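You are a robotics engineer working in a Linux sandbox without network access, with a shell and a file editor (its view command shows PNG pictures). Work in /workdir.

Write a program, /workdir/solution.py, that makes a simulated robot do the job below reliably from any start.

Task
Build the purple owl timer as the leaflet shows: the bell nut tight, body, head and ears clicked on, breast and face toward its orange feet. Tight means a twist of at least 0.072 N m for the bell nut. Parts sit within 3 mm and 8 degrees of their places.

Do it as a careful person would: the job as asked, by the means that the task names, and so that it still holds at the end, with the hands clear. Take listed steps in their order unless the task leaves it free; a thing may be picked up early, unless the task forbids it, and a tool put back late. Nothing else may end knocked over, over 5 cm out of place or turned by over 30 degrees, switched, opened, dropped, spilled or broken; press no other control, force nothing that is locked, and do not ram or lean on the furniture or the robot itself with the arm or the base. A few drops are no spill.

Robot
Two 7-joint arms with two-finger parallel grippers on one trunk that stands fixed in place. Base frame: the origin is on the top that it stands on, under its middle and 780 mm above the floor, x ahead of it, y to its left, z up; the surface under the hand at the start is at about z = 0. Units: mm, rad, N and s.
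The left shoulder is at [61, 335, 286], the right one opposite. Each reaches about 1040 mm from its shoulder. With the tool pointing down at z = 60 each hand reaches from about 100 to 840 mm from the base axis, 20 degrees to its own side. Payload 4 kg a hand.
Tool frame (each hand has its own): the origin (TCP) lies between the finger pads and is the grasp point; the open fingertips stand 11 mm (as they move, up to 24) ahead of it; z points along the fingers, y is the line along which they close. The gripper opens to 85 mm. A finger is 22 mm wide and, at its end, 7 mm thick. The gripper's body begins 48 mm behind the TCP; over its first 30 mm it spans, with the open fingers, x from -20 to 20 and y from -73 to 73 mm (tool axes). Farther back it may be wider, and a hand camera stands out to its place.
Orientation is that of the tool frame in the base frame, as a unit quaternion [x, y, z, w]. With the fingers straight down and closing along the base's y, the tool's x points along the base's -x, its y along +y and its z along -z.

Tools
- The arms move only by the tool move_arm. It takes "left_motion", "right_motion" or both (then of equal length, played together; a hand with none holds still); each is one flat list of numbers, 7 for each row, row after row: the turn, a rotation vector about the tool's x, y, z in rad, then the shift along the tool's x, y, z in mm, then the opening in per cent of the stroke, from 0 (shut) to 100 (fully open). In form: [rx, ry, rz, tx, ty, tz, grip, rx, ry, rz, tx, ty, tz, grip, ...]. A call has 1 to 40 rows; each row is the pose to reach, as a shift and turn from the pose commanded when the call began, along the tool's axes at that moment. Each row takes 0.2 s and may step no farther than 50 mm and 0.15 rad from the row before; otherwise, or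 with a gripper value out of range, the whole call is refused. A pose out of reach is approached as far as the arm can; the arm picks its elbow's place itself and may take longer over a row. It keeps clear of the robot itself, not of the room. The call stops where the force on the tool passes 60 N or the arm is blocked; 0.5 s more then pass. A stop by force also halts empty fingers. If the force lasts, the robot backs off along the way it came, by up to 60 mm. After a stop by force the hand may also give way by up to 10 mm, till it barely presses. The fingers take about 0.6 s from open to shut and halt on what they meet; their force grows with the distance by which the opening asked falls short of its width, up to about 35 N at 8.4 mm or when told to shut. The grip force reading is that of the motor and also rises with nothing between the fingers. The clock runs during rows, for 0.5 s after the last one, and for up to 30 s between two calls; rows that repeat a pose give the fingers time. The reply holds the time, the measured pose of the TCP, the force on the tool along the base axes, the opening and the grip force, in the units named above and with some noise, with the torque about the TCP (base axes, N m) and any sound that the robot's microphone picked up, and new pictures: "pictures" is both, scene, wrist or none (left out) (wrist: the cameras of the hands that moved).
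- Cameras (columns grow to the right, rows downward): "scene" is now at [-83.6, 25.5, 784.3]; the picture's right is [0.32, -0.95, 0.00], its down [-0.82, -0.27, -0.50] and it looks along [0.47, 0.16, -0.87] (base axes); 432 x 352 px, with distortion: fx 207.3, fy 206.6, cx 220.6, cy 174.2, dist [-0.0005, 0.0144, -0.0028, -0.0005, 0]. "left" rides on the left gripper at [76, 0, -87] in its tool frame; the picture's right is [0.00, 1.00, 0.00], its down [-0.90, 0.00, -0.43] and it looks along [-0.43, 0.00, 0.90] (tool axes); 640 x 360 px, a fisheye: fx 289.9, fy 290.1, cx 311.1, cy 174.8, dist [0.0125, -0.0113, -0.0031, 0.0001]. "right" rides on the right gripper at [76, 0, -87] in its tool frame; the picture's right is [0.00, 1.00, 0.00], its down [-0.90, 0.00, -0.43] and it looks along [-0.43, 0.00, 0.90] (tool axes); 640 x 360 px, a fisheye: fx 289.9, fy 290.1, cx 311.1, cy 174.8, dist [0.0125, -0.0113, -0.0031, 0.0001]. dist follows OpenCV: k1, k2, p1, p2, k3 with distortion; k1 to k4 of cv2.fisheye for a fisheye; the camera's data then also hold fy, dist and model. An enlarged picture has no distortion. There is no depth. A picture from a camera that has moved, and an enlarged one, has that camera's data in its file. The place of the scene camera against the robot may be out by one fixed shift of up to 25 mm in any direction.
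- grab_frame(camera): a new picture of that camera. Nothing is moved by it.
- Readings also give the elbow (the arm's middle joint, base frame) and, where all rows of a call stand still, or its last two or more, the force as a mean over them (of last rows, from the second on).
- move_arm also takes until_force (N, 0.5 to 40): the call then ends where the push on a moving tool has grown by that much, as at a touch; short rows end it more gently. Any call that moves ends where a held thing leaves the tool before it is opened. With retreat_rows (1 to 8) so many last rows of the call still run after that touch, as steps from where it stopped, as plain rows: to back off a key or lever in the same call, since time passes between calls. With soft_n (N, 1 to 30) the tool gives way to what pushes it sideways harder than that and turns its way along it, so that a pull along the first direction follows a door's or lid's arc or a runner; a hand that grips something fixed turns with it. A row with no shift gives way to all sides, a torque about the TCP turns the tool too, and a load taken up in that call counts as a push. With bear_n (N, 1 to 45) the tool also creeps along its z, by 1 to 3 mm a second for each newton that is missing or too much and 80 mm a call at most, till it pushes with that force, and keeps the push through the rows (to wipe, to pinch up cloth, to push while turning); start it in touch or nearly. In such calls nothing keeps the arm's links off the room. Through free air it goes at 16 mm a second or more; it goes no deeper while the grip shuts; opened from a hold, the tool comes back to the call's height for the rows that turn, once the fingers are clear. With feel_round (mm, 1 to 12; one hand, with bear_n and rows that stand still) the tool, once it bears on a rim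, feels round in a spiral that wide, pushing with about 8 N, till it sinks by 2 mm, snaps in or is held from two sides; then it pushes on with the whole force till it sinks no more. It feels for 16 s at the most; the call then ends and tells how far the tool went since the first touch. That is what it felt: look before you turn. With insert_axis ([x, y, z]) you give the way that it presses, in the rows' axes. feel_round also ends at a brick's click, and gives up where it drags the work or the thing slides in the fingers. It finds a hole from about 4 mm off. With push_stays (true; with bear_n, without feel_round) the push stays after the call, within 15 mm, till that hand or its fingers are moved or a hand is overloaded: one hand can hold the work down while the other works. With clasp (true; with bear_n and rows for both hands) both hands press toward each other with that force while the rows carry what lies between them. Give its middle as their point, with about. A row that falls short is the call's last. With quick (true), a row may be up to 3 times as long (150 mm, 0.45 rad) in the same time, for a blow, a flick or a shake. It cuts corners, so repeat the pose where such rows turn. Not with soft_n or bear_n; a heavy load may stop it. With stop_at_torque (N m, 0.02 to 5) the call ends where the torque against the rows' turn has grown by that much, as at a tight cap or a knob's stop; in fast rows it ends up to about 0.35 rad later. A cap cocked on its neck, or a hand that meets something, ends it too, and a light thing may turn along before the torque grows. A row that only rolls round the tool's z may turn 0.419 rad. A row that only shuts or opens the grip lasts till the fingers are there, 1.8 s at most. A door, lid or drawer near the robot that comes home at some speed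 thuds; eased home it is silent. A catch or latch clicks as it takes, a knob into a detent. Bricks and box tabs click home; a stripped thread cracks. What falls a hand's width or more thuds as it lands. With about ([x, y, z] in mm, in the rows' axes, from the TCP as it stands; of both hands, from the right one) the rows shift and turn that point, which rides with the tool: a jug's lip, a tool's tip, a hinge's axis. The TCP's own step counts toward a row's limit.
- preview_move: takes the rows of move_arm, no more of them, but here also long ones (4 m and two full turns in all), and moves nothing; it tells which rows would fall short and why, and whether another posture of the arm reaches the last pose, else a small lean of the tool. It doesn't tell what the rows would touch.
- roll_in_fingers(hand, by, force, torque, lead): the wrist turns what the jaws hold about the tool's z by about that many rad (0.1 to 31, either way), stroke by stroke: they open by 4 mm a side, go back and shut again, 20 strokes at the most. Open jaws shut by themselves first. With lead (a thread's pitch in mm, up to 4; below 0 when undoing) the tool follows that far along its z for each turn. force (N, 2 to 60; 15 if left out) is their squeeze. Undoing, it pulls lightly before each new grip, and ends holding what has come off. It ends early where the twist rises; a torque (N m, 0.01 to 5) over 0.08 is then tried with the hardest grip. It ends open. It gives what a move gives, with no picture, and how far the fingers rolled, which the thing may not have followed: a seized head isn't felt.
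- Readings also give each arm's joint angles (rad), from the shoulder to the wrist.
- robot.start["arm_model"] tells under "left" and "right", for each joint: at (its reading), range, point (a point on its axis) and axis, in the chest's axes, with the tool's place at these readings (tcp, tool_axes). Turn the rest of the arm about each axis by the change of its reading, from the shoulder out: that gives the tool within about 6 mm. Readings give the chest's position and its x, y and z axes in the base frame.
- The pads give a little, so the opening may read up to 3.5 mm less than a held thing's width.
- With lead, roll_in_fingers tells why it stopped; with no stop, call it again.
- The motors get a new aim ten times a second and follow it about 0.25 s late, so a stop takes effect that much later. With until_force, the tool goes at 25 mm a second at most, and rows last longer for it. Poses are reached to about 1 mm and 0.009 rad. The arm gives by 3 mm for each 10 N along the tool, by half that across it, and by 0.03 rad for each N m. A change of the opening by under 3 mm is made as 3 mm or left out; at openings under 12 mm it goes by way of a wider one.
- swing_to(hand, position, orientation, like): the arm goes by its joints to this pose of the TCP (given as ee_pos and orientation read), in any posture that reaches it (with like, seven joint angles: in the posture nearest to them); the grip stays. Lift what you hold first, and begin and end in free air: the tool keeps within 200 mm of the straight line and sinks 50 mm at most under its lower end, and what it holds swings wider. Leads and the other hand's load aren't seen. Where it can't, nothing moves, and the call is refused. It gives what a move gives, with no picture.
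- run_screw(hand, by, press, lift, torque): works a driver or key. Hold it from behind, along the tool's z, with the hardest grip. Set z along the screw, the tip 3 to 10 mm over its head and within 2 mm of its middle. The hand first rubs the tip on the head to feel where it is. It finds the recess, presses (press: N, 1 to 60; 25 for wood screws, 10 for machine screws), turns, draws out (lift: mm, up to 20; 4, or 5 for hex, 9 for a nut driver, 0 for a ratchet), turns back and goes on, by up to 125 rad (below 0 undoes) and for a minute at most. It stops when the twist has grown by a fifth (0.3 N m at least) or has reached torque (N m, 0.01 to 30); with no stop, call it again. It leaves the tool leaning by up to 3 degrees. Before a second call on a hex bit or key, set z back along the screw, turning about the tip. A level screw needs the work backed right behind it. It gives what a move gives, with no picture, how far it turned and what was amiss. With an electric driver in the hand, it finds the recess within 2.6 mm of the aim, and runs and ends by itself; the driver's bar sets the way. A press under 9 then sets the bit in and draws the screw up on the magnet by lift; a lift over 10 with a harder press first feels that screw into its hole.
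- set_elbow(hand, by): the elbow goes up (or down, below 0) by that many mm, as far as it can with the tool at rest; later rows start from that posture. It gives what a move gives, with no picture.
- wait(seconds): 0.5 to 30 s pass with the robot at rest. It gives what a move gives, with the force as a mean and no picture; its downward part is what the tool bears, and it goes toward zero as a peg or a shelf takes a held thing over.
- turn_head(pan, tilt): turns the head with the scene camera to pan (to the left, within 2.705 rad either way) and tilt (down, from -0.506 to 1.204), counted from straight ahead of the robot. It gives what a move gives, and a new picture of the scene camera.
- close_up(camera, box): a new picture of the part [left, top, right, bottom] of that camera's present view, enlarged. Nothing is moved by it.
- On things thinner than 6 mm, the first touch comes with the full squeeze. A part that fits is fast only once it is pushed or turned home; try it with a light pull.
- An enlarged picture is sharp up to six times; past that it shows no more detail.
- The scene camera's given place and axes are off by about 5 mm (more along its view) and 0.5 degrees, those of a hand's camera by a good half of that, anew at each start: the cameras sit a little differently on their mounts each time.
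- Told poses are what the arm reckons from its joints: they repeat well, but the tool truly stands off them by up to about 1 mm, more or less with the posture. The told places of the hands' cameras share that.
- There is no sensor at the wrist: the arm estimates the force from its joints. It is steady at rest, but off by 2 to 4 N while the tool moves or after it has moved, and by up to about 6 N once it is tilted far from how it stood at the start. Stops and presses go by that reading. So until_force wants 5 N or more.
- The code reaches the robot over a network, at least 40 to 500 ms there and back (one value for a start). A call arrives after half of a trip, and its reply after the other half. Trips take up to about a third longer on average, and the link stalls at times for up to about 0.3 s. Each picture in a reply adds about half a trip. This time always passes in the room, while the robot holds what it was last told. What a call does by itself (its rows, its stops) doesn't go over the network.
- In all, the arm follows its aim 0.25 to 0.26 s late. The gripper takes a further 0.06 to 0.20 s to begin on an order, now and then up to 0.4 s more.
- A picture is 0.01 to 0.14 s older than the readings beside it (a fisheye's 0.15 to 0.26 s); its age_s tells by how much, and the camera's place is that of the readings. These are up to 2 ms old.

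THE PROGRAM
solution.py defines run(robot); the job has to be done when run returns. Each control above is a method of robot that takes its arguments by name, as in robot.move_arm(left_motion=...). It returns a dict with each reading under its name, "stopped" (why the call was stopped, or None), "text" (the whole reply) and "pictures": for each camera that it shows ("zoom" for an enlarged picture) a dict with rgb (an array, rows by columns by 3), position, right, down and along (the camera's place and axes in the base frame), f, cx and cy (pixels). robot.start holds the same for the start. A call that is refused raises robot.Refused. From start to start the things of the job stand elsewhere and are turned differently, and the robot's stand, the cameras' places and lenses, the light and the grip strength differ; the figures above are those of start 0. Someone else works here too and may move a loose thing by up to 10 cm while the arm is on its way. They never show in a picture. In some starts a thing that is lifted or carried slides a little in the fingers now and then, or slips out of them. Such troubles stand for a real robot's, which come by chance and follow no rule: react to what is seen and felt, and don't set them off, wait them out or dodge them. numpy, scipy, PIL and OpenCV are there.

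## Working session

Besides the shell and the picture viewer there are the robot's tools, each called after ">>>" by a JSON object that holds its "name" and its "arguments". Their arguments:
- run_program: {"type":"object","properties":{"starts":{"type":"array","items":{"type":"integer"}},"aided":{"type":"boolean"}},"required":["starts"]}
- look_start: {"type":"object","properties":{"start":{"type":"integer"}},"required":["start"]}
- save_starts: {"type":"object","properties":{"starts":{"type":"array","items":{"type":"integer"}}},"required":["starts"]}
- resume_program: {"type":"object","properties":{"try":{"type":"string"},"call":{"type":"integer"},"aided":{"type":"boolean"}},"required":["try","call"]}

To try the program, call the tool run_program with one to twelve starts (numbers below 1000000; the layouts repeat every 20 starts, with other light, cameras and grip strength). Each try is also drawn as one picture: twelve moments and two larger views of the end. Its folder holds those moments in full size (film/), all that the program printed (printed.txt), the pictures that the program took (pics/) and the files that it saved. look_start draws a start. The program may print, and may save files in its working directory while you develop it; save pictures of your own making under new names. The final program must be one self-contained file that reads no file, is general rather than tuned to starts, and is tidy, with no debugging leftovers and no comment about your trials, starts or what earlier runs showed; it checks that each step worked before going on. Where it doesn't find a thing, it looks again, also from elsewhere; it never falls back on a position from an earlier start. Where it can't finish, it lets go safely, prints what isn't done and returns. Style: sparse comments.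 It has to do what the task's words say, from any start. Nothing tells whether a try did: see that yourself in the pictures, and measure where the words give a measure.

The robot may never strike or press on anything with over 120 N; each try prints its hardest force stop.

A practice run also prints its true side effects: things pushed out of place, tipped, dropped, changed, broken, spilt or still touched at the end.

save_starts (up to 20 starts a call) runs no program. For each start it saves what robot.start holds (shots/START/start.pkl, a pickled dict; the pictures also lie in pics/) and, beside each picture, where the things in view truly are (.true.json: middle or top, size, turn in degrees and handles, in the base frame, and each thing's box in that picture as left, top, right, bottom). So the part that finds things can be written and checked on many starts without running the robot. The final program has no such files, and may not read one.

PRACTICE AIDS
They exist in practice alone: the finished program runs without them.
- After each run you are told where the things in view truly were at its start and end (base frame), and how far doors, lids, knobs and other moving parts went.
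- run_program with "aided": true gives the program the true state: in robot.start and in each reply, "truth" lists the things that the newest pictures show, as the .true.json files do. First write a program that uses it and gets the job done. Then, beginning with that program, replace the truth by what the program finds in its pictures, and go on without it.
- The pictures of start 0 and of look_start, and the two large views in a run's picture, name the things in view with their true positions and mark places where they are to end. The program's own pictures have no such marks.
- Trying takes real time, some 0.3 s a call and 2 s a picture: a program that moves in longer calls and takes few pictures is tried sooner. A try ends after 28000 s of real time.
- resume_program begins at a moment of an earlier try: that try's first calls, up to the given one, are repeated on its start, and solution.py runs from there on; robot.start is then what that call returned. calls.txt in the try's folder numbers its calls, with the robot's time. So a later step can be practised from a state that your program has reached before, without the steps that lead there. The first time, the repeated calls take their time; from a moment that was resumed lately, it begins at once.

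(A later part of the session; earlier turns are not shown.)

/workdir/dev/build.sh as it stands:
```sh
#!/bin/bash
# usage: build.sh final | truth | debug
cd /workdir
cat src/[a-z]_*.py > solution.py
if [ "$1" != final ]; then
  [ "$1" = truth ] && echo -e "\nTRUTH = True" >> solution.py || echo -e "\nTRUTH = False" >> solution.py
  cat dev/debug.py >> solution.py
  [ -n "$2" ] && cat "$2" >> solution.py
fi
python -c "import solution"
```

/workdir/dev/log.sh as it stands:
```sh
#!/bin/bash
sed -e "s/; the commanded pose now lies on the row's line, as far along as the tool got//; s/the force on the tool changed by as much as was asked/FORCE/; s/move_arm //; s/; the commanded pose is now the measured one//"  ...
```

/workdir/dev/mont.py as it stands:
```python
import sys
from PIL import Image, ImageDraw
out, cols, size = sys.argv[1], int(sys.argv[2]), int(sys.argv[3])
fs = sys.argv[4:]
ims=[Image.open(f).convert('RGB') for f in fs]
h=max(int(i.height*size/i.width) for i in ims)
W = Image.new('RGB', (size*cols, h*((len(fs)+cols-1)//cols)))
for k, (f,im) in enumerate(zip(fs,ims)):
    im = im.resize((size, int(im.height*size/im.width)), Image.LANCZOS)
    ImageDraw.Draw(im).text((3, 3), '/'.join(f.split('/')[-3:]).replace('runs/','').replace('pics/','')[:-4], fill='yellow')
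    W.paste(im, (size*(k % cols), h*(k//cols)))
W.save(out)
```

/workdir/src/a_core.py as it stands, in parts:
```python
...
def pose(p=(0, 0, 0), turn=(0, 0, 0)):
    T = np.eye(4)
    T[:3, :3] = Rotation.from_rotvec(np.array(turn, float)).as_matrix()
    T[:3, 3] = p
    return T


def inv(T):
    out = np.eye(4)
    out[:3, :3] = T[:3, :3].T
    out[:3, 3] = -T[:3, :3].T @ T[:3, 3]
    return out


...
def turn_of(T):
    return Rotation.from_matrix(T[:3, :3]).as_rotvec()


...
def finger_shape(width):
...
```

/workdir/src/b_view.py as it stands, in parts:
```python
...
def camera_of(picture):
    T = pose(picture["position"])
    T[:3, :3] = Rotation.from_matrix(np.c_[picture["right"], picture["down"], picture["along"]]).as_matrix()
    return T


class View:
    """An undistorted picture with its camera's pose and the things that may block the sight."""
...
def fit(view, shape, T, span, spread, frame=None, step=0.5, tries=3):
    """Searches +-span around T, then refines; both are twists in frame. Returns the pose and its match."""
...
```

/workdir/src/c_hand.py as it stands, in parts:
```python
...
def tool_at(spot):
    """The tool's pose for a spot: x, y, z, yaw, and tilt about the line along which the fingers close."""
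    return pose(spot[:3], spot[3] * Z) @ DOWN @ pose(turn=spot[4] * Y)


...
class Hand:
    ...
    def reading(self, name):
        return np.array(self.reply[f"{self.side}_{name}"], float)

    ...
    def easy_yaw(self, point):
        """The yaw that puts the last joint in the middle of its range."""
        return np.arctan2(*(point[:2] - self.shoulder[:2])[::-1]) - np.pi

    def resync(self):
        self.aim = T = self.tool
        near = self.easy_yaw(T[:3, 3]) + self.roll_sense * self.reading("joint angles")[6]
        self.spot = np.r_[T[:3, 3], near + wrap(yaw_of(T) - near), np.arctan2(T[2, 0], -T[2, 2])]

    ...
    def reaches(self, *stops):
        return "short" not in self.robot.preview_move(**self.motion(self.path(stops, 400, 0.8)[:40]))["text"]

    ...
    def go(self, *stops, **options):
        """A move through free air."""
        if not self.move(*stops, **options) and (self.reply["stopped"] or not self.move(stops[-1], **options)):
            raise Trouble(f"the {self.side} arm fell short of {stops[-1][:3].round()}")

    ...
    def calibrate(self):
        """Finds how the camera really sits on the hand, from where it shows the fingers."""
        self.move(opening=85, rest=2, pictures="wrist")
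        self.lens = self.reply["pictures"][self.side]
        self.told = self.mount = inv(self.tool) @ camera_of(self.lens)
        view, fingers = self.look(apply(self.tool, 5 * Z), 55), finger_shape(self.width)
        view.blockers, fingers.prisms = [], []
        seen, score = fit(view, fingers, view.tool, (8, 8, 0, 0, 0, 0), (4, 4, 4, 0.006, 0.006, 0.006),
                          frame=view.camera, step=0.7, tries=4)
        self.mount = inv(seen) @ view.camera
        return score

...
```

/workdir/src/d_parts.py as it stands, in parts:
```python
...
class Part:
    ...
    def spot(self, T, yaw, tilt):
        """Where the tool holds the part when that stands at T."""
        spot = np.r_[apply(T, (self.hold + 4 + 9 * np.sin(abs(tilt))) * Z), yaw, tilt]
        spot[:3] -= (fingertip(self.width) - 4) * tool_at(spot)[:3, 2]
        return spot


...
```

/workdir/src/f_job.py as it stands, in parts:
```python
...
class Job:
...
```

View /tmp/m.png

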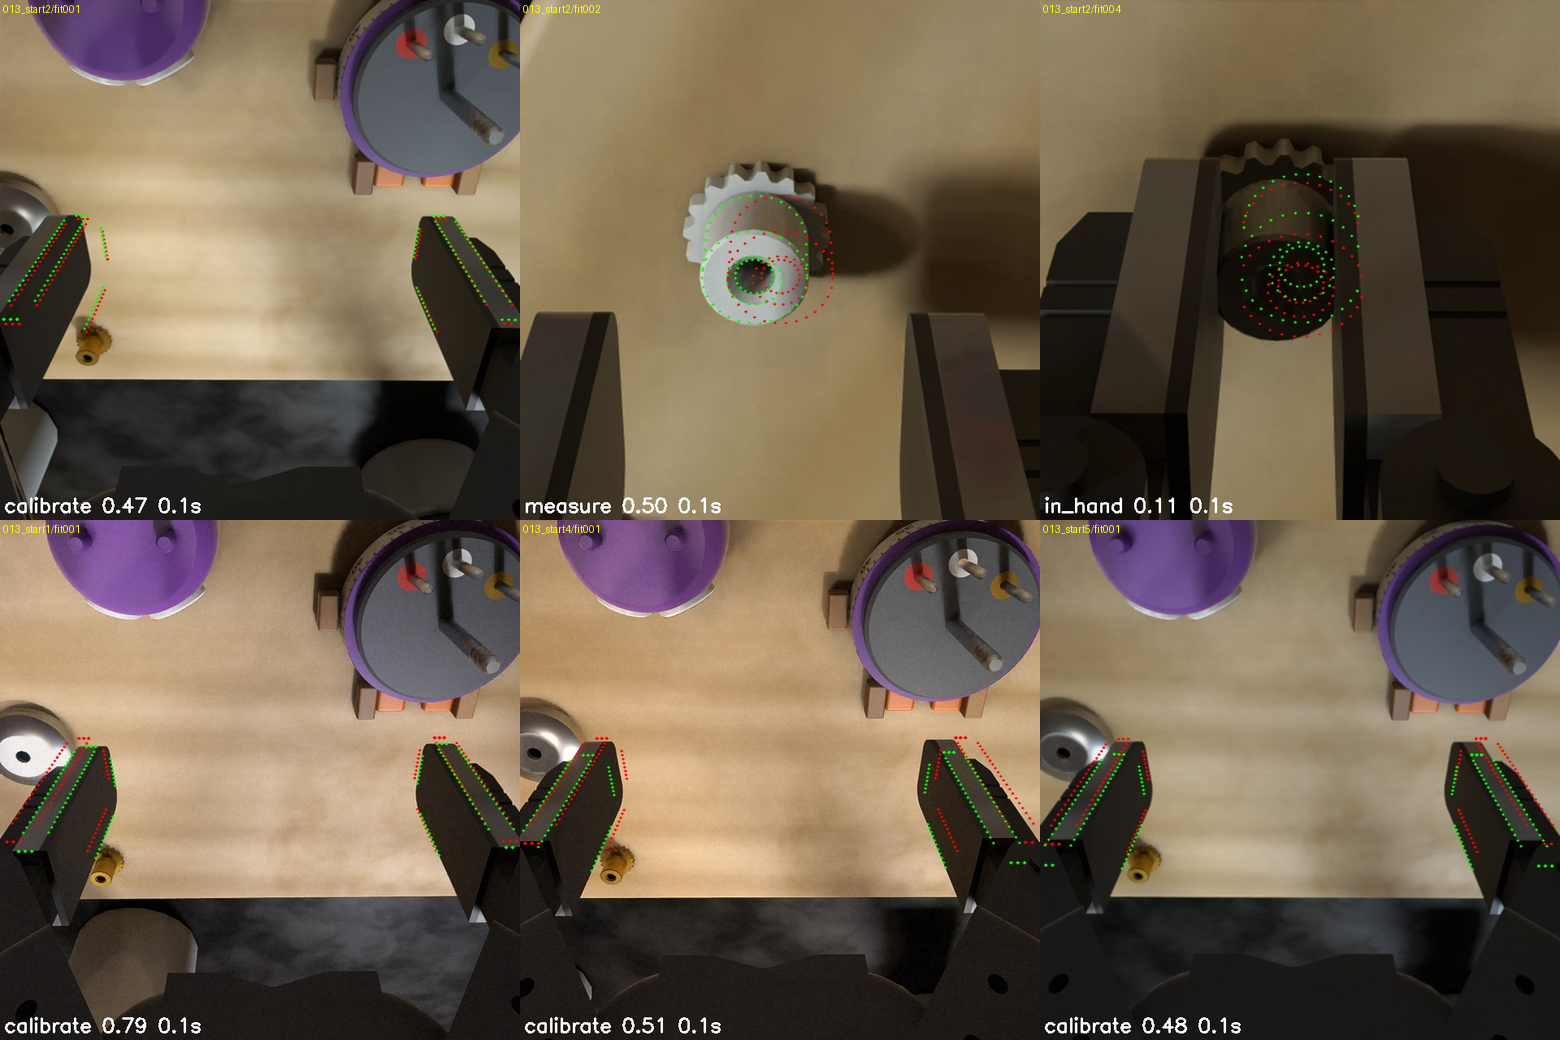

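```bash
cd /workdir; ls runs/013_start2/pics | head -12; ls runs/013_start2/ | head -20; cat runs/013_start2/pics/$(ls runs/013_start2/pics | grep json | sed -n 5p); head -8 runs/013_start2/calls.txt | cut -c1-200; head -8 runs/013_start2/printed.txt | cut -c1-200; cat dev/t1.py
```

```text
000_left.json
000_left.png
000_right.json
000_right.png
000_scene.json
000_scene.png
007_right.json
007_right.png
008_zoom.json
008_zoom.png
016_zoom.json
016_zoom.png
calls.txt
cam006.pkl
cam012.pkl
cam016.pkl
cam018.pkl
cam020.pkl
cam026.pkl
cam029.pkl
cam033.pkl
cam035.pkl
cam037.pkl
cam043.pkl
cam046.pkl
cam050.pkl
cam052.pkl
cam054.pkl
cam060.pkl
cam063.pkl
cam067.pkl
cam069.pkl
{"position": [401.7, 132.4, 218.9], "right": [0.0005, -1.0, -0.0007], "down": [-0.9018, -0.0007, 0.4321], "along": [-0.4321, 0.0003, -0.9018], "f": 552.3, "cx": 321.6, "cy": 180.0, "age_s": 0.192}1 5.7 s move_arm
2 8.7 s move_arm
3 13.8 s move_arm
4 17.2 s move_arm
5 18.4 s move_arm
6 18.5 s close_up
7 18.9 s preview_move
8 19.0 s preview_move
    1 move_arm t=5.7 l [325.6, 511.8, 331.0] F [-0.5, -2.8, -1.1] w 85.2 
    2 move_arm t=8.7 l [300.0, 640.4, 330.0] F [0.5, -1.2, -1.3] w 85.2 
    3 move_arm t=13.8 r [339.2, 50.0, 132.0] F [1.5, -1.2, 0.7] w 85.2 
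    4 move_arm t=17.2 r [324.6, 132.5, 131.0] F [1.4, 0.1, 0.6] w 85.2 
    5 move_arm t=18.4 r [324.6, 132.4, 131.1] F [1.5, 0.0, 0.5] w 85.2 
calibration 0.46792153497205186
    7 right hand would fall short: row 9, 10, 11 (row 9: the arm would meet the robot's body; short by 39.0 mm and 0.0 rad; another posture of the arm reaches the last pose)
    8 right hand would fall short: row 7, 8, 9, 10, 11 (row 7: the arm would meet the other arm; short by 12.0 mm and 0.157 rad; another posture of the arm reaches the last pose)
import pickle,glob,time
exec(open('src/a_core.py').read()+open('src/b_view.py').read())
np.set_printoptions(precision=3, suppress=True, linewidth=170)
t=np.arcsin(0.4305)
M=np.array([[0,-np.cos(t),-np.sin(t)],[1,0,0],[0,-np.sin(t),np.cos(t)]])
MP={'r':np.array([76.3,0,-87.7]),'l':np.array([76.3,0,-85.6])}
MT={}
for side in 'rl':
    told=pose(MP[side]); told[:3,:3]=M
    for g in (100,25,60):
        p=pickle.load(open(f'runs/007_start0/fin_{side}_{g}.pkl','rb'))
        v=View(p,told,np.eye(4),p['w']); v.blockers=[]
        s=finger_shape(p['w']); s.prisms=[]
        t0=time.time()
        T,sc=fit(v,s,np.eye(4),(8,8,0,0,0,0),(4,4,4,.006,.006,.006),frame=told,step=.7,tries=4)
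        D=inv(told)@inv(T)@told
        print(side,g,turn_of(D)*1000,D[:3,3],'at tip',apply(inv(T),[0,0,24]),round(sc,2),round(time.time()-t0,2))
        MT[side]=(told,inv(T)@told)
SH=dict(base=(base_shape(),[345,62]),gold=(sleeve_shape(6,13,2.2,3.15,9.5),[195,222]),white=(sleeve_shape(6,13,2.2,3.15,8.5),[195,277]),barrel=(sleeve_shape(11,13,3.4,4.3,12.5),[205,12]),
 bridge=(bridge_shape(),[205,-73]),bell=(bell_shape(),[275,247]),nut=(sleeve_shape(8.8,11,3.2,4.1),[275,327]),body=(body_shape(),[375,297]),head=(head_shape(),[380,176]),wing=(wing_shape(),[385,-33]),ear=(ear_shape(),[305,-43]))
for n,(s,c) in SH.items():
    for f in sorted(glob.glob(f'runs/006_start0/{n}_?_*.pkl')):
        p=pickle.load(open(f,'rb')); side=f.split('/')[-1].split('_')[1]; told,m=MT[side]
        tool=camera_of(p)@inv(told); v=View(p,tool@m,tool,85); t0=time.time()
        yw=n in('base','bridge','body','head','wing')
        T,sc=fit(v,s,pose([c[0]+3,c[1]-2,36],[0,0,.05*yw]),(6,6,0,0,0,.1*yw),(9,9,3*(n=='base'),0,0,.3*yw),step=1 if n in('base','body','head') else .5)
        print(f[16:-4].ljust(20),T[:3,3]-[*c,36],round(np.degrees(yaw_of(T)),2),round(sc,2),round(time.time()-t0,2))
```

```bash
cd /workdir; cat > dev/t3.py <<'EOF'
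import pickle,glob,time,json,re,sys
exec(open('src/a_core.py').read()+open('src/b_view.py').read())
np.set_printoptions(precision=2, suppress=True, linewidth=170)
from PIL import Image
def load(f):
    p=json.load(open(f[:-4]+'.json')); p['rgb']=np.array(Image.open(f).convert('RGB')); return p
def cal_views():
    for d in sorted(glob.glob('runs/013_start*'), key=lambda s:int(s.split('start')[1])):
        s=int(d.split('start')[1]); st=pickle.load(open(f'shots/{s}/start.pkl','rb'))
        fs=sorted(glob.glob(d+'/pics/*.png'))
        for a,b in zip(fs,fs[1:]):
            side=a.split('_')[-1][:-4]
            if side in('left','right') and '000_' not in a and 'zoom' in b and int(b.split('/')[-1][:3])==int(a.split('/')[-1][:3])+1:
                p=load(b)
                if p['f']>600: continue
                tool=pose(st[side+'_ee_pos'],Rotation.from_quat(st[side+'_orientation']).as_rotvec())
                told=inv(tool)@camera_of(st['pictures'][side])
                yield s,side,p,told
if __name__=='__main__':
  for s,side,p,told in cal_views():
    v=View(p,told,np.eye(4),85.2); v.blockers=[]
    sh=finger_shape(85.2); sh.prisms=[]
    t0=time.time()
    T,sc=fit(v,sh,np.eye(4),(8,8,12,0,0,0),(4,4,6,.006,.006,.006),frame=told,step=.8,tries=6)
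    D=inv(told)@inv(T)@told
    print(s,side,p['rgb'].shape[:2],turn_of(D)*1000,D[:3,3],round(sc,2),round(time.time()-t0,2))
EOF
python dev/t3.py
```

```text
1 right (640, 640) [1.41 2.7  5.74] [-1.16 -1.48 -1.39] 0.8 0.71
1 left (640, 640) [ 1.25  3.56 -3.78] [-2.23  3.57 -2.86] 0.82 0.69
2 right (640, 640) [ 2.62 -0.69 -2.95] [2.58 1.12 5.4 ] 0.82 0.67
2 left (640, 640) [1.45 3.52 2.97] [-1.24 -0.23  0.02] 0.82 0.67
4 right (640, 640) [7.91 2.89 5.59] [ 2.05 -0.14 -5.  ] 0.8 0.67
5 right (640, 640) [ 7.36 -1.41 -1.72] [ 1.43 -0.88 -5.8 ] 0.8 0.66
6 right (640, 640) [ 1.93 -1.48 -1.59] [ 1.81 -3.84 -2.87] 0.79 0.67
6 left (640, 640) [ 5.24 -3.12 -7.05] [1.39 0.62 2.52] 0.84 0.64
8 left (640, 640) [ 1.88 -0.17  0.22] [ 4.33  0.55 -2.05] 0.84 0.68
9 right (640, 640) [ 4.34 -0.17  2.51] [-1.35 -1.27  2.19] 0.83 0.65
10 right (640, 640) [7.54 2.95 4.49] [-4.32 -0.3  -3.29] 0.82 0.69
10 left (640, 640) [7.9  0.72 3.76] [-2.18  0.9   2.75] 0.83 0.78
11 right (640, 640) [1.27 4.83 1.97] [ 3.74 -3.11 -3.48] 0.81 0.73
11 left (640, 640) [0.42 3.03 8.26] [ 0.43  0.8  -3.56] 0.77 0.72
14 right (640, 640) [ 2.73 -0.26  1.98] [-0.48 -0.61 -3.34] 0.81 0.75
14 left (640, 640) [ 6.8  -0.25  1.55] [2.64 1.5  6.23] 0.81 0.75
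19 right (640, 640) [ 9.33 -5.03 -3.  ] [-1.25 -1.14 -2.86] 0.79 0.75
19 left (640, 640) [ 4.2   5.6  -2.55] [ 1.47  0.08 -6.05] 0.83 0.78
```

```bash
cd /workdir; for s in 1 2 4 5 6 7 8 9 10 11 14 19; do echo "== $s"; dev/log.sh runs/013_start$s | grep -E "left the tool|thud|trouble|TRUE|TROUBLE|plan" | awk '/ plan /{last=$1" "$2; next} {print last" | "$0}' | cut -c1-230; done
```

```text
== 1
ear plan |     235 t=640.4 l [348.8, 142.0, 173.5] F [1.0, -1.4, -1.0] w 18.5 {'heard': 'thud'}
== 2
bell nut | trouble: the right arm fell short of [347.  64. 113.]
bell nut | TRUE [{'name': 'bell nut', 'centre': [347.0, 58.0, 104.0], 'size': [18.0, 18.0, 11.0], 'yaw': 130.0, 'tilt': 6, 'foot_top_z': [97.0, 111.0]}]
body plan |     154 t=289.8 l [344.4, 63.3, 125.5] F [-0.5, -0.7, -1.6] w 60.5 {'stopped': 'stopped in row 2 (left hand): the held thing left the tool'}
ear plan |     242 t=418.5 l [343.7, 40.6, 182.0] F [0.3, 0.4, -2.2] w 18.9 {'heard': 'thud'}
== 4
white gear | trouble: the white gear is not where it was
white gear | TRUE [{'name': 'white gear', 'centre': [245.0, 277.0, 43.0], 'size': [17.0, 16.0, 13.0], 'yaw': -90.0, 'tilt': 0, 'foot_top_z': [36.0, 49.0]}]
spring barrel | trouble: the spring barrel is not where it was
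spring barrel | TRUE [{'name': 'spring barrel', 'centre': [255.0, 12.0, 43.0], 'size': [25.0, 24.0, 13.0], 'yaw': -90.0, 'tilt': 0, 'foot_top_z': [36.0, 49.0]}]
bell plan | trouble: the bell is not where it was
bell plan | TRUE [{'name': 'timer bell', 'centre': [325.0, 247.0, 41.0], 'size': [43.0, 43.0, 10.0], 'yaw': -90.0, 'tilt': 0, 'foot_top_z': [36.0, 46.0]}]
bell plan | trouble: the bell is not where it was
bell plan | TRUE [{'name': 'timer bell', 'centre': [325.0, 247.0, 41.0], 'size': [43.0, 43.0, 10.0], 'yaw': -90.0, 'tilt': 0, 'foot_top_z': [36.0, 46.0]}]
bell plan | trouble: the bell is not where it was
bell plan | TRUE [{'name': 'timer bell', 'centre': [325.0, 247.0, 41.0], 'size': [43.0, 43.0, 10.0], 'yaw': -90.0, 'tilt': 0, 'foot_top_z': [36.0, 46.0]}]
bell plan | trouble: the bell is not where it was
bell plan | TRUE [{'name': 'timer bell', 'centre': [325.0, 247.0, 41.0], 'size': [43.0, 43.0, 10.0], 'yaw': -90.0, 'tilt': 0, 'foot_top_z': [36.0, 46.0]}]
bell plan | trouble: the bell is not where it was
bell plan | TRUE [{'name': 'timer bell', 'centre': [325.0, 247.0, 41.0], 'size': [43.0, 43.0, 10.0], 'yaw': -90.0, 'tilt': 0, 'foot_top_z': [36.0, 46.0]}]
bell plan | trouble: the bell is not where it was
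bell plan | TRUE [{'name': 'timer bell', 'centre': [325.0, 247.0, 41.0], 'size': [43.0, 43.0, 10.0], 'yaw': -90.0, 'tilt': 0, 'foot_top_z': [36.0, 46.0]}]
bell plan | TROUBLE gave up
== 5
bell plan | trouble: the bell is not where it was
bell plan | TRUE [{'name': 'timer bell', 'centre': [325.0, 247.0, 41.0], 'size': [43.0, 43.0, 10.0], 'yaw': -90.0, 'tilt': 0, 'foot_top_z': [36.0, 46.0]}]
bell plan | trouble: the bell is not where it was
bell plan | TRUE [{'name': 'timer bell', 'centre': [325.0, 247.0, 41.0], 'size': [43.0, 43.0, 10.0], 'yaw': -90.0, 'tilt': 0, 'foot_top_z': [36.0, 46.0]}]
bell plan | trouble: the bell is not where it was
bell plan | TRUE [{'name': 'timer bell', 'centre': [325.0, 247.0, 41.0], 'size': [43.0, 43.0, 10.0], 'yaw': -90.0, 'tilt': 0, 'foot_top_z': [36.0, 46.0]}]
bell plan | trouble: the bell is not where it was
bell plan | TRUE [{'name': 'timer bell', 'centre': [325.0, 247.0, 41.0], 'size': [43.0, 43.0, 10.0], 'yaw': -90.0, 'tilt': 0, 'foot_top_z': [36.0, 46.0]}]
bell plan | trouble: the bell is not where it was
bell plan | TRUE [{'name': 'timer bell', 'centre': [325.0, 247.0, 41.0], 'size': [43.0, 43.0, 10.0], 'yaw': -90.0, 'tilt': 0, 'foot_top_z': [36.0, 46.0]}]
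bell plan | trouble: the bell is not where it was
bell plan | TRUE [{'name': 'timer bell', 'centre': [325.0, 247.0, 41.0], 'size': [43.0, 43.0, 10.0], 'yaw': -90.0, 'tilt': 0, 'foot_top_z': [36.0, 46.0]}]
bell plan | TROUBLE gave up
== 6
bell plan |     98 t=139.8 r [296.2, 130.8, 123.4] F [2.1, 1.2, -1.9] w 1.6 {'stopped': 'stopped in row 7 (right hand): the held thing left the tool'}
bell plan | trouble: the right arm fell short of [308.  68. 140.]
bell plan | TRUE [{'name': 'timer bell', 'centre': [288.0, 171.0, 41.0], 'size': [43.0, 43.0, 10.0], 'yaw': -90.0, 'tilt': 0, 'foot_top_z': [36.0, 46.0]}]
== 7
white gear | trouble: no arm reaches the red gear
white gear | TRUE [{'name': 'red gear', 'centre': [195.0, 332.0, 43.0], 'size': [15.0, 14.0, 13.0], 'yaw': -90.0, 'tilt': 0, 'foot_top_z': [36.0, 49.0]}]
white gear | trouble: no arm reaches the red gear
white gear | TRUE [{'name': 'red gear', 'centre': [195.0, 332.0, 43.0], 'size': [15.0, 14.0, 13.0], 'yaw': -90.0, 'tilt': 0, 'foot_top_z': [36.0, 49.0]}]
white gear | trouble: no arm reaches the red gear
white gear | TRUE [{'name': 'red gear', 'centre': [195.0, 332.0, 43.0], 'size': [15.0, 14.0, 13.0], 'yaw': -90.0, 'tilt': 0, 'foot_top_z': [36.0, 49.0]}]
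white gear | trouble: no arm reaches the red gear
white gear | TRUE [{'name': 'red gear', 'centre': [195.0, 332.0, 43.0], 'size': [15.0, 14.0, 13.0], 'yaw': -90.0, 'tilt': 0, 'foot_top_z': [36.0, 49.0]}]
white gear | trouble: no arm reaches the red gear
white gear | TRUE [{'name': 'red gear', 'centre': [195.0, 332.0, 43.0], 'size': [15.0, 14.0, 13.0], 'yaw': -90.0, 'tilt': 0, 'foot_top_z': [36.0, 49.0]}]
white gear | trouble: no arm reaches the red gear
white gear | TRUE [{'name': 'red gear', 'centre': [195.0, 332.0, 43.0], 'size': [15.0, 14.0, 13.0], 'yaw': -90.0, 'tilt': 0, 'foot_top_z': [36.0, 49.0]}]
white gear | TROUBLE gave up
== 8
== 9
white gear | trouble: no arm reaches the red gear
white gear | TRUE [{'name': 'red gear', 'centre': [195.0, 332.0, 43.0], 'size': [15.0, 14.0, 13.0], 'yaw': -90.0, 'tilt': 0, 'foot_top_z': [36.0, 49.0]}]
white gear | trouble: no arm reaches the red gear
white gear | TRUE [{'name': 'red gear', 'centre': [195.0, 332.0, 43.0], 'size': [15.0, 14.0, 13.0], 'yaw': -90.0, 'tilt': 0, 'foot_top_z': [36.0, 49.0]}]
white gear | trouble: no arm reaches the red gear
white gear | TRUE [{'name': 'red gear', 'centre': [195.0, 332.0, 43.0], 'size': [15.0, 14.0, 13.0], 'yaw': -90.0, 'tilt': 0, 'foot_top_z': [36.0, 49.0]}]
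white gear | trouble: no arm reaches the red gear
white gear | TRUE [{'name': 'red gear', 'centre': [195.0, 332.0, 43.0], 'size': [15.0, 14.0, 13.0], 'yaw': -90.0, 'tilt': 0, 'foot_top_z': [36.0, 49.0]}]
white gear | trouble: no arm reaches the red gear
white gear | TRUE [{'name': 'red gear', 'centre': [195.0, 332.0, 43.0], 'size': [15.0, 14.0, 13.0], 'yaw': -90.0, 'tilt': 0, 'foot_top_z': [36.0, 49.0]}]
white gear | trouble: no arm reaches the red gear
white gear | TRUE [{'name': 'red gear', 'centre': [195.0, 332.0, 43.0], 'size': [15.0, 14.0, 13.0], 'yaw': -90.0, 'tilt': 0, 'foot_top_z': [36.0, 49.0]}]
white gear | TROUBLE gave up
== 10
== 11
bell plan | trouble: the bell is not where it was
bell plan | TRUE [{'name': 'timer bell', 'centre': [275.0, 247.0, 41.0], 'size': [43.0, 43.0, 10.0], 'yaw': -90.0, 'tilt': 0, 'foot_top_z': [36.0, 46.0]}]
bell plan | trouble: the bell is not where it was
bell plan | TRUE [{'name': 'timer bell', 'centre': [275.0, 247.0, 41.0], 'size': [43.0, 43.0, 10.0], 'yaw': -90.0, 'tilt': 0, 'foot_top_z': [36.0, 46.0]}]
bell plan | trouble: the bell is not where it was
bell plan | TRUE [{'name': 'timer bell', 'centre': [275.0, 247.0, 41.0], 'size': [43.0, 43.0, 10.0], 'yaw': -90.0, 'tilt': 0, 'foot_top_z': [36.0, 46.0]}]
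ear plan | trouble: the ear is not where it was
ear plan | TRUE [{'name': 'ear tuft', 'centre': [272.0, 130.0, 46.0], 'size': [14.0, 13.0, 20.0], 'yaw': -90.0, 'tilt': 0, 'foot_top_z': [36.0, 56.0]}]
ear plan | trouble: the ear is not where it was
ear plan | TRUE [{'name': 'ear tuft', 'centre': [272.0, 130.0, 46.0], 'size': [14.0, 13.0, 20.0], 'yaw': -90.0, 'tilt': 0, 'foot_top_z': [36.0, 56.0]}]
ear plan | trouble: the ear is not where it was
ear plan | TRUE [{'name': 'ear tuft', 'centre': [272.0, 130.0, 46.0], 'size': [14.0, 13.0, 20.0], 'yaw': -89.0, 'tilt': 0, 'foot_top_z': [36.0, 56.0]}]
ear plan | TROUBLE gave up
== 14
body plan |     138 t=383.1 l [409.5, 348.3, 167.7] F [1.1, 0.1, 0.1] w 0.0 {'stopped': 'stopped in row 5 (left hand): the held thing left the tool'}
body plan | trouble: the left arm fell short of [349. 163. 189.]
body plan | TRUE [{'name': 'owl body', 'centre': [425.0, 394.0, 66.0], 'size': [102.0, 79.0, 60.0], 'yaw': -90.0, 'tilt': 0, 'foot_top_z': [36.0, 96.0]}]
body plan |     149 t=397.4 l [363.1, 204.5, 185.1] F [1.2, -0.9, -0.5] w 0.0 {'stopped': 'stopped in row 9 (left hand): the held thing left the tool'}
body plan | trouble: the left arm fell short of [349. 163. 189.]
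body plan | TRUE [{'name': 'owl body', 'centre': [259.0, 114.0, 71.0], 'size': [102.0, 79.0, 60.0], 'yaw': -51.0, 'tilt': 109, 'foot_top_z': [2.0, 140.0]}]
body plan | TROUBLE lost or tipped
== 19
ear plan | trouble: the ear is not where it was
ear plan | TRUE [{'name': 'ear tuft', 'centre': [280.0, 192.0, 46.0], 'size': [14.0, 13.0, 20.0], 'yaw': -89.0, 'tilt': 0, 'foot_top_z': [36.0, 56.0]}]
ear plan | trouble: the ear is not where it was
ear plan | TRUE [{'name': 'ear tuft', 'centre': [279.0, 193.0, 46.0], 'size': [14.0, 13.0, 20.0], 'yaw': -90.0, 'tilt': 0, 'foot_top_z': [36.0, 56.0]}]
ear plan | trouble: the ear is not where it was
ear plan | TRUE [{'name': 'ear tuft', 'centre': [279.0, 193.0, 46.0], 'size': [14.0, 13.0, 20.0], 'yaw': -90.0, 'tilt': 0, 'foot_top_z': [36.0, 56.0]}]
ear plan | TROUBLE gave up
```

```bash
cd /workdir; grep -h "fall short" runs/013_start7/printed.txt | head -4 | cut -c1-250;  grep -h "plan" runs/013_start*/printed.txt | grep gear | cut -c1-130 | sort | uniq -c | sort -k2,3 | head -40; python - <<'EOF'
import pickle,numpy as np
for s in range(20):
    st=pickle.load(open(f'shots/{s}/start.pkl','rb'))
    print(s, st['left_ee_pos'], st['left_elbow'], np.round(st['left_joint angles'],1), st['right_ee_pos'], st['right_elbow'], np.round(st['right_joint angles'],1))
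print(st['arm_model']['left']['range'])
EOF
python dev/mont.py /tmp/m.png 4 400 $(for s in 0 1 3 5 7 9 12 14 15 16 17 18; do echo shots/$s/pics/*scene.png; done)
```

```text
    6 right hand would fall short: row 9, 10, 11 (row 9: the arm would meet the robot's body; short by 42.0 mm and 0.0 rad; another posture of the arm reaches the last pose)
    7 right hand would fall short: row 7, 8, 9, 10, 11 (row 7: the arm would meet the other arm; short by 10.0 mm and 0.14 rad; another posture of the arm reaches the last pose)
    8 right hand would fall short: row 7, 8, 9, 10, 11 (row 7: the arm would meet the other arm; short by 10.0 mm and 0.157 rad; another posture of the arm reaches the last pose)
    25 right hand would fall short: row 11, 12 (row 11: the arm would meet the other arm; short by 10.0 mm and 0.035 rad; another posture of the arm reaches the last pose)
      1 gold gear plan 5.2 right [195.   222.    64.85  -1.47   0.  ] [355.84  44.6   99.85  -1.42   0.  ] 13
      1 gold gear plan 5.2 right [195.   222.    64.85  -1.47   0.  ] [359.78  45.23  99.85  -1.5    0.  ] 13
      1 gold gear plan 5.2 right [195.   222.    64.85  -1.47   0.  ] [359.94  43.7   99.85  -1.5    0.  ] 13
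      1 gold gear plan 5.2 right [195.   222.    64.85  -1.57   0.  ] [361.64  46.32  99.85  -1.53   0.  ] 13
      1 gold gear plan 5.2 right [195.   272.    64.85  -1.47   0.  ] [358.69  95.37  99.85  -1.48   0.  ] 13
      1 gold gear plan 5.2 right [195.   322.    64.85  -1.47   0.  ] [358.81 145.38  99.85  -1.48   0.  ] 13
      1 gold gear plan 5.2 right [245.   222.    64.85  -1.47   0.  ] [412.32  49.51  99.85  -1.45   0.  ] 13
      1 gold gear plan 5.2 right [245.   222.    64.85  -1.57   0.  ] [410.36  47.65  99.85  -1.52   0.  ] 13
      1 gold gear plan 5.2 right [245.   272.    64.85  -1.47   0.  ] [409.07  94.88  99.85  -1.49   0.  ] 13
      1 gold gear plan 5.2 right [245.   322.    64.85  -1.47   0.  ] [411.28 146.73  99.85  -1.42   0.  ] 13
      1 red gear plan 10.4 right [193.06 426.02  66.63  -1.88   0.31] [360.2  171.86 101.63  -1.9    0.31] 13
      1 red gear plan 10.4 right [243.06 426.02  66.63  -1.88   0.31] [410.42 171.29 101.63  -1.89   0.31] 13
      1 red gear plan 5.5 right [195.   332.    64.85  -1.68   0.  ] [360.49  76.65  99.85  -1.71   0.  ] 13
      1 red gear plan 5.5 right [195.   332.    64.85  -1.68   0.  ] [363.67  76.34  99.85  -1.71   0.  ] 13
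      1 red gear plan 5.5 right [195.   332.    64.85  -1.68   0.  ] [364.92  75.43  99.85  -1.71   0.  ] 13
      1 red gear plan 5.5 right [195.   332.    64.85  -1.68   0.  ] [365.95  78.37  99.85  -1.72   0.  ] 13
      1 red gear plan 5.8 right [245.   332.    64.85  -1.68   0.  ] [412.46  79.98  99.85  -1.68   0.  ] 13
      1 red gear plan 5.8 right [245.   332.    64.85  -1.68   0.  ] [413.82  77.38  99.85  -1.68   0.  ] 13
      1 red gear plan 8.4 right [194.78 379.88  65.68  -1.68   0.1 ] [361.34 125.79 100.68  -1.63   0.1 ] 13
      1 red gear plan 8.8 right [244.12 377.86  66.28  -1.78   0.21] [411.72 122.99 101.28  -1.81   0.21] 13
      1 white gear plan 11.1 right [194.78 374.88  65.68  -1.68   0.1 ] [370.08 160.58  92.68  -0.73   0.1 ] 5
      1 white gear plan 11.6 right [249.21 372.33  66.63  -0.84   0.31] [424.24 159.44 101.63  -0.42   0.31] 13
      1 white gear plan 7.2 right [245.   277.    64.85  -0.73   0.  ] [418.5   62.    91.85  -0.73   0.  ] 5
      1 white gear plan 8.3 right [195.   327.    64.85  -0.73   0.  ] [368.5  112.    91.85  -0.73   0.  ] 5
      1 white gear plan 8.3 right [245.   327.    64.85  -0.73   0.  ] [418.5  112.    91.85  -0.73   0.  ] 5
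      2 white gear plan 8.3 right [245.   277.    64.85  -0.73   0.  ] [418.5   62.    91.85  -0.73   0.  ] 5
      3 white gear plan 9.5 right [195.   277.    64.85  -1.05   0.  ] [368.5   62.    91.85  -0.73   0.  ] 5
      3 white gear plan 9.6 right [196.58 275.58  65.68  -0.73   0.1 ] [370.08  60.58  92.68  -0.73   0.1 ] 5
0 [480.9, 402.6, 321.3] [188.1, 300.0, 685.9] [ 0.3  0.3  0.6  1.5 -0.2  1.4 -2.8] [373.6, -40.6, 381.8] [144.9, -257.0, 691.2] [ 0.8  0.3  0.   1.3 -0.   1.6  2.4]
1 [423.7, 604.1, 304.7] [192.0, 402.0, 678.9] [-0.5  0.4  0.3  1.4 -0.1  1.4 -2.4] [373.3, 46.5, 279.5] [181.0, -190.9, 663.9] [ 0.9  0.5  0.   1.4 -0.   1.3  2.3]
2 [374.2, 266.4, 333.4] [74.0, 334.8, 706.1] [ 0.   0.  -0.2  1.7  0.   1.4  2.9] [364.1, -91.9, 354.9] [136.0, -304.9, 699.1] [ 0.4  0.2 -0.3  1.5  0.1  1.5  2.4]
3 [460.0, 290.0, 359.4] [192.0, 454.9, 665.0] [-0.7  0.5 -1.3  1.4  0.4  1.6  2.6] [369.6, -71.3, 345.9] [148.0, -291.1, 696.0] [ 0.5  0.2 -0.3  1.5  0.1  1.4  2.4]
4 [371.3, 272.9, 328.2] [186.9, 525.9, 635.9] [ 2.1 -0.6  1.2  1.8  0.6  1.6  2.2] [362.6, -101.4, 365.4] [128.1, -310.2, 701.1] [ 0.4  0.2 -0.3  1.5  0.1  1.5  2.4]
5 [379.6, 259.5, 364.2] [189.8, 508.0, 645.0] [ 2.2 -0.6  1.3  1.7  0.5  1.7  2.2] [364.4, -93.8, 342.4] [135.8, -305.0, 699.1] [ 0.4  0.2 -0.3  1.5  0.1  1.4  2.4]
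6 [441.9, 316.6, 339.5] [171.9, 476.0, 665.0] [-0.9  0.5 -1.4  1.5  0.5  1.5  2.6] [373.0, -50.6, 290.8] [162.0, -268.0, 688.9] [ 0.6  0.3 -0.2  1.6  0.1  1.3  2.4]
7 [475.1, 362.9, 289.6] [215.7, 192.1, 652.1] [ 0.8  0.5  1.3  1.6 -0.5  1.4 -2.5] [368.8, -73.5, 379.9] [131.0, -279.2, 697.0] [ 0.7  0.2 -0.   1.4  0.   1.5  2.4]
8 [464.7, 421.0, 348.6] [166.0, 328.0, 693.1] [ 0.1  0.2  0.4  1.4 -0.1  1.5 -2.8] [455.6, -62.3, 372.3] [216.1, -265.3, 671.1] [ 0.4  0.4 -0.3  1.1  0.1  1.6  2.5]
9 [345.8, 303.3, 377.1] [55.1, 424.0, 696.1] [ 1.4 -0.2  1.1  1.7  0.2  1.5  2.8] [373.1, -46.4, 350.3] [155.0, -271.0, 690.9] [ 0.6  0.3 -0.2  1.4  0.   1.5  2.4]
10 [395.6, 234.4, 316.6] [125.1, 377.1, 698.9] [-0.5  0.2 -1.   1.7  0.2  1.3  2.7] [455.4, -68.3, 368.6] [212.1, -267.1, 673.2] [ 0.4  0.4 -0.3  1.2  0.1  1.6  2.5]
11 [452.9, 300.5, 290.5] [195.8, 472.9, 658.0] [-0.8  0.5 -1.3  1.6  0.5  1.4  2.6] [372.5, -51.4, 385.8] [141.9, -265.0, 692.9] [ 0.7  0.3 -0.   1.3  0.   1.6  2.4]
12 [321.3, 328.9, 386.4] [58.9, 501.1, 670.0] [ 1.5 -0.4  1.   1.7  0.4  1.6  2.6] [457.3, -48.1, 371.6] [217.1, -250.0, 668.0] [ 0.5  0.4 -0.2  1.1  0.1  1.6  2.5]
13 [394.3, 236.8, 309.8] [110.1, 341.0, 704.0] [-0.1  0.1 -0.4  1.7  0.1  1.3  2.8] [455.9, -62.6, 287.6] [224.8, -265.0, 667.2] [ 0.4  0.4 -0.3  1.4  0.1  1.3  2.4]
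14 [398.4, 484.4, 372.1] [124.9, 330.9, 701.9] [ 0.1  0.1  0.6  1.5 -0.1  1.5 -2.6] [375.1, 32.0, 364.4] [171.1, -207.0, 673.1] [ 0.9  0.4  0.   1.2 -0.   1.6  2.3]
15 [460.4, 358.3, 292.1] [190.1, 213.0, 668.9] [ 0.8  0.4  1.2  1.7 -0.4  1.4 -2.6] [371.9, -57.5, 312.0] [157.0, -276.0, 692.1] [ 0.6  0.3 -0.2  1.5  0.1  1.3  2.4]
16 [411.6, 354.4, 286.1] [224.0, 603.9, 560.0] [ 2.1 -0.9  1.2  1.8  0.8  1.7  2.2] [367.9, -78.9, 353.6] [142.0, -294.8, 697.0] [ 0.5  0.2 -0.3  1.5  0.1  1.5  2.4]
17 [372.8, 269.5, 361.3] [67.0, 334.8, 706.9] [ 0.1  0.  -0.1  1.7  0.   1.5  3. ] [374.1, -41.8, 334.7] [156.0, -263.9, 690.0] [ 0.6  0.3 -0.1  1.4  0.   1.4  2.4]
18 [428.2, 335.6, 357.4] [232.8, 568.8, 586.0] [ 2.2 -0.8  1.2  1.6  0.8  1.8  2.3] [456.2, -59.3, 372.3] [217.9, -264.1, 669.9] [ 0.4  0.4 -0.3  1.1  0.1  1.6  2.5]
19 [439.3, 447.5, 312.9] [157.9, 328.0, 694.9] [ 0.1  0.2  0.5  1.6 -0.1  1.3 -2.7] [373.4, -38.6, 307.8] [162.2, -259.9, 687.8] [ 0.6  0.3 -0.1  1.5  0.   1.3  2.4]
[[-3.05433, 3.05433], [-2.19911, 2.19911], [-3.05433, 3.05433], [0.03491, 2.53073], [-3.05433, 3.05433], [-2.04204, 2.04204], [-3.05433, 3.05433]]
```

View /tmp/m.png

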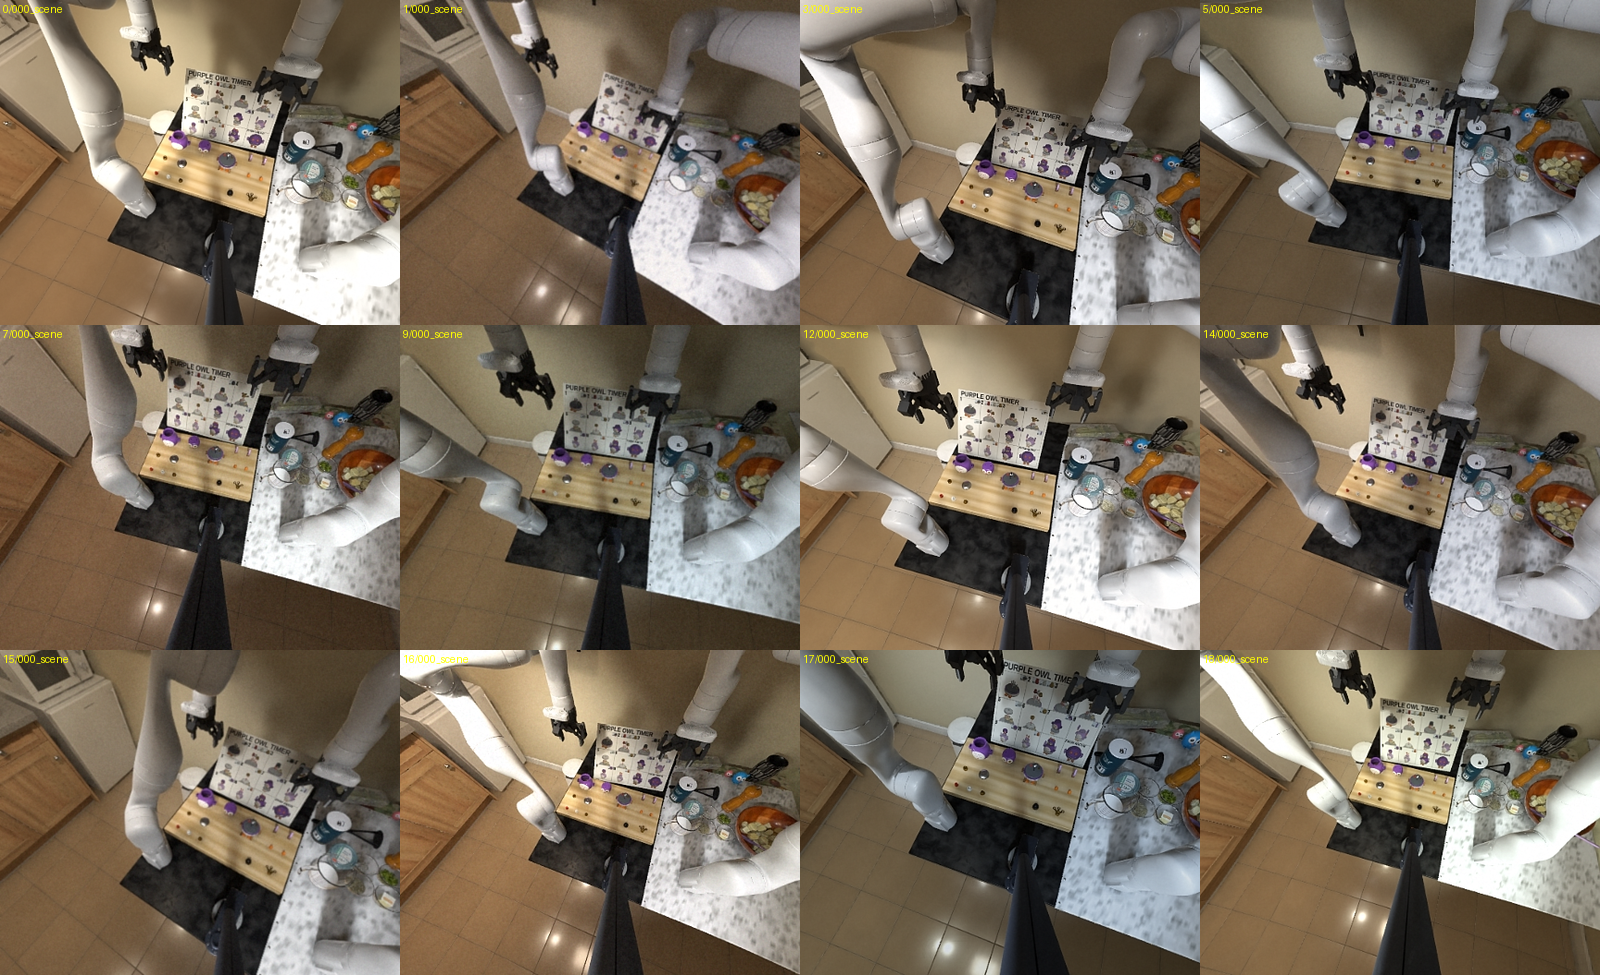

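```bash
cd /workdir; sed -i 's/seen, score = fit(view, fingers, view.tool, (8, 8, 0, 0, 0, 0), (4, 4, 4, 0.006, 0.006, 0.006),/seen, score = fit(view, fingers, view.tool, (8, 8, 12, 0, 0, 0), (4, 4, 6, 0.006, 0.006, 0.006),/; s/frame=view.camera, step=0.7, tries=4)/frame=view.camera, step=0.8, tries=6)/' src/c_hand.py
cat > /tmp/x.py <<'EOF'

def run(robot):
    job = Job(robot)
    L, R = job.hands
    def swing(h, p):
        p = np.array(p, float)
        b = np.arctan2(*(p[:2] - h.shoulder[:2])[::-1])
        T = tool_at(np.r_[p, h.easy_yaw(p), 0])
        try:
            h.reply = robot.swing_to(hand=h.side, position=list(p), orientation=list(Rotation.from_matrix(T[:3, :3]).as_quat()), like=[b * (1 if h.side == "right" else -1), 0.2, 0, 1.6, 0, 1.35, 0])
        except robot.Refused as e:
            print("refused", e)
        h.resync()
        print(h.side, h.reply["t"], h.reading("ee_pos"), h.reading("joint angles"), h.reading("elbow"), h.reply["stopped"])
    L.go(np.r_[300, 640, 330, L.spot[3], 0])
    print(L.reading("joint angles"))
    swing(R, (330, -300, 350))
    R.go(np.r_[300, 100, 200, -2.0, 0])
    for park in ((300, 640, 330), (160, 720, 330), (20, 730, 330)):
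        swing(L, park)
        for y in (332, 382, 432):
            print(y, [[int(R.reaches(np.r_[195, y, 120, yaw, t], np.r_[195, y, 65, yaw, t])) for yaw in (-0.7, -1.2, -1.7, -2.2, -2.7, -3.2)] for t in (0, 0.2)])
    R.go(np.r_[330, -300, 350, -3, 0])
    L.go(np.r_[300, 640, 330, -2.3, 0], np.r_[350, 330, 200, -3.1, 0])
    print(L.reading("joint angles"))
    for y in (222, 277, 332, 382, 432):
        print(y, [[int(L.reaches(np.r_[195, y, 120, yaw, t], np.r_[195, y, 65, yaw, t])) for yaw in (-4.2, -3.7, -3.2, -2.7, -2.2)] for t in (-0.2, -0.3, -0.42, -0.55)])
EOF
dev/build.sh truth /tmp/x.py
```

```text
(no output)
```

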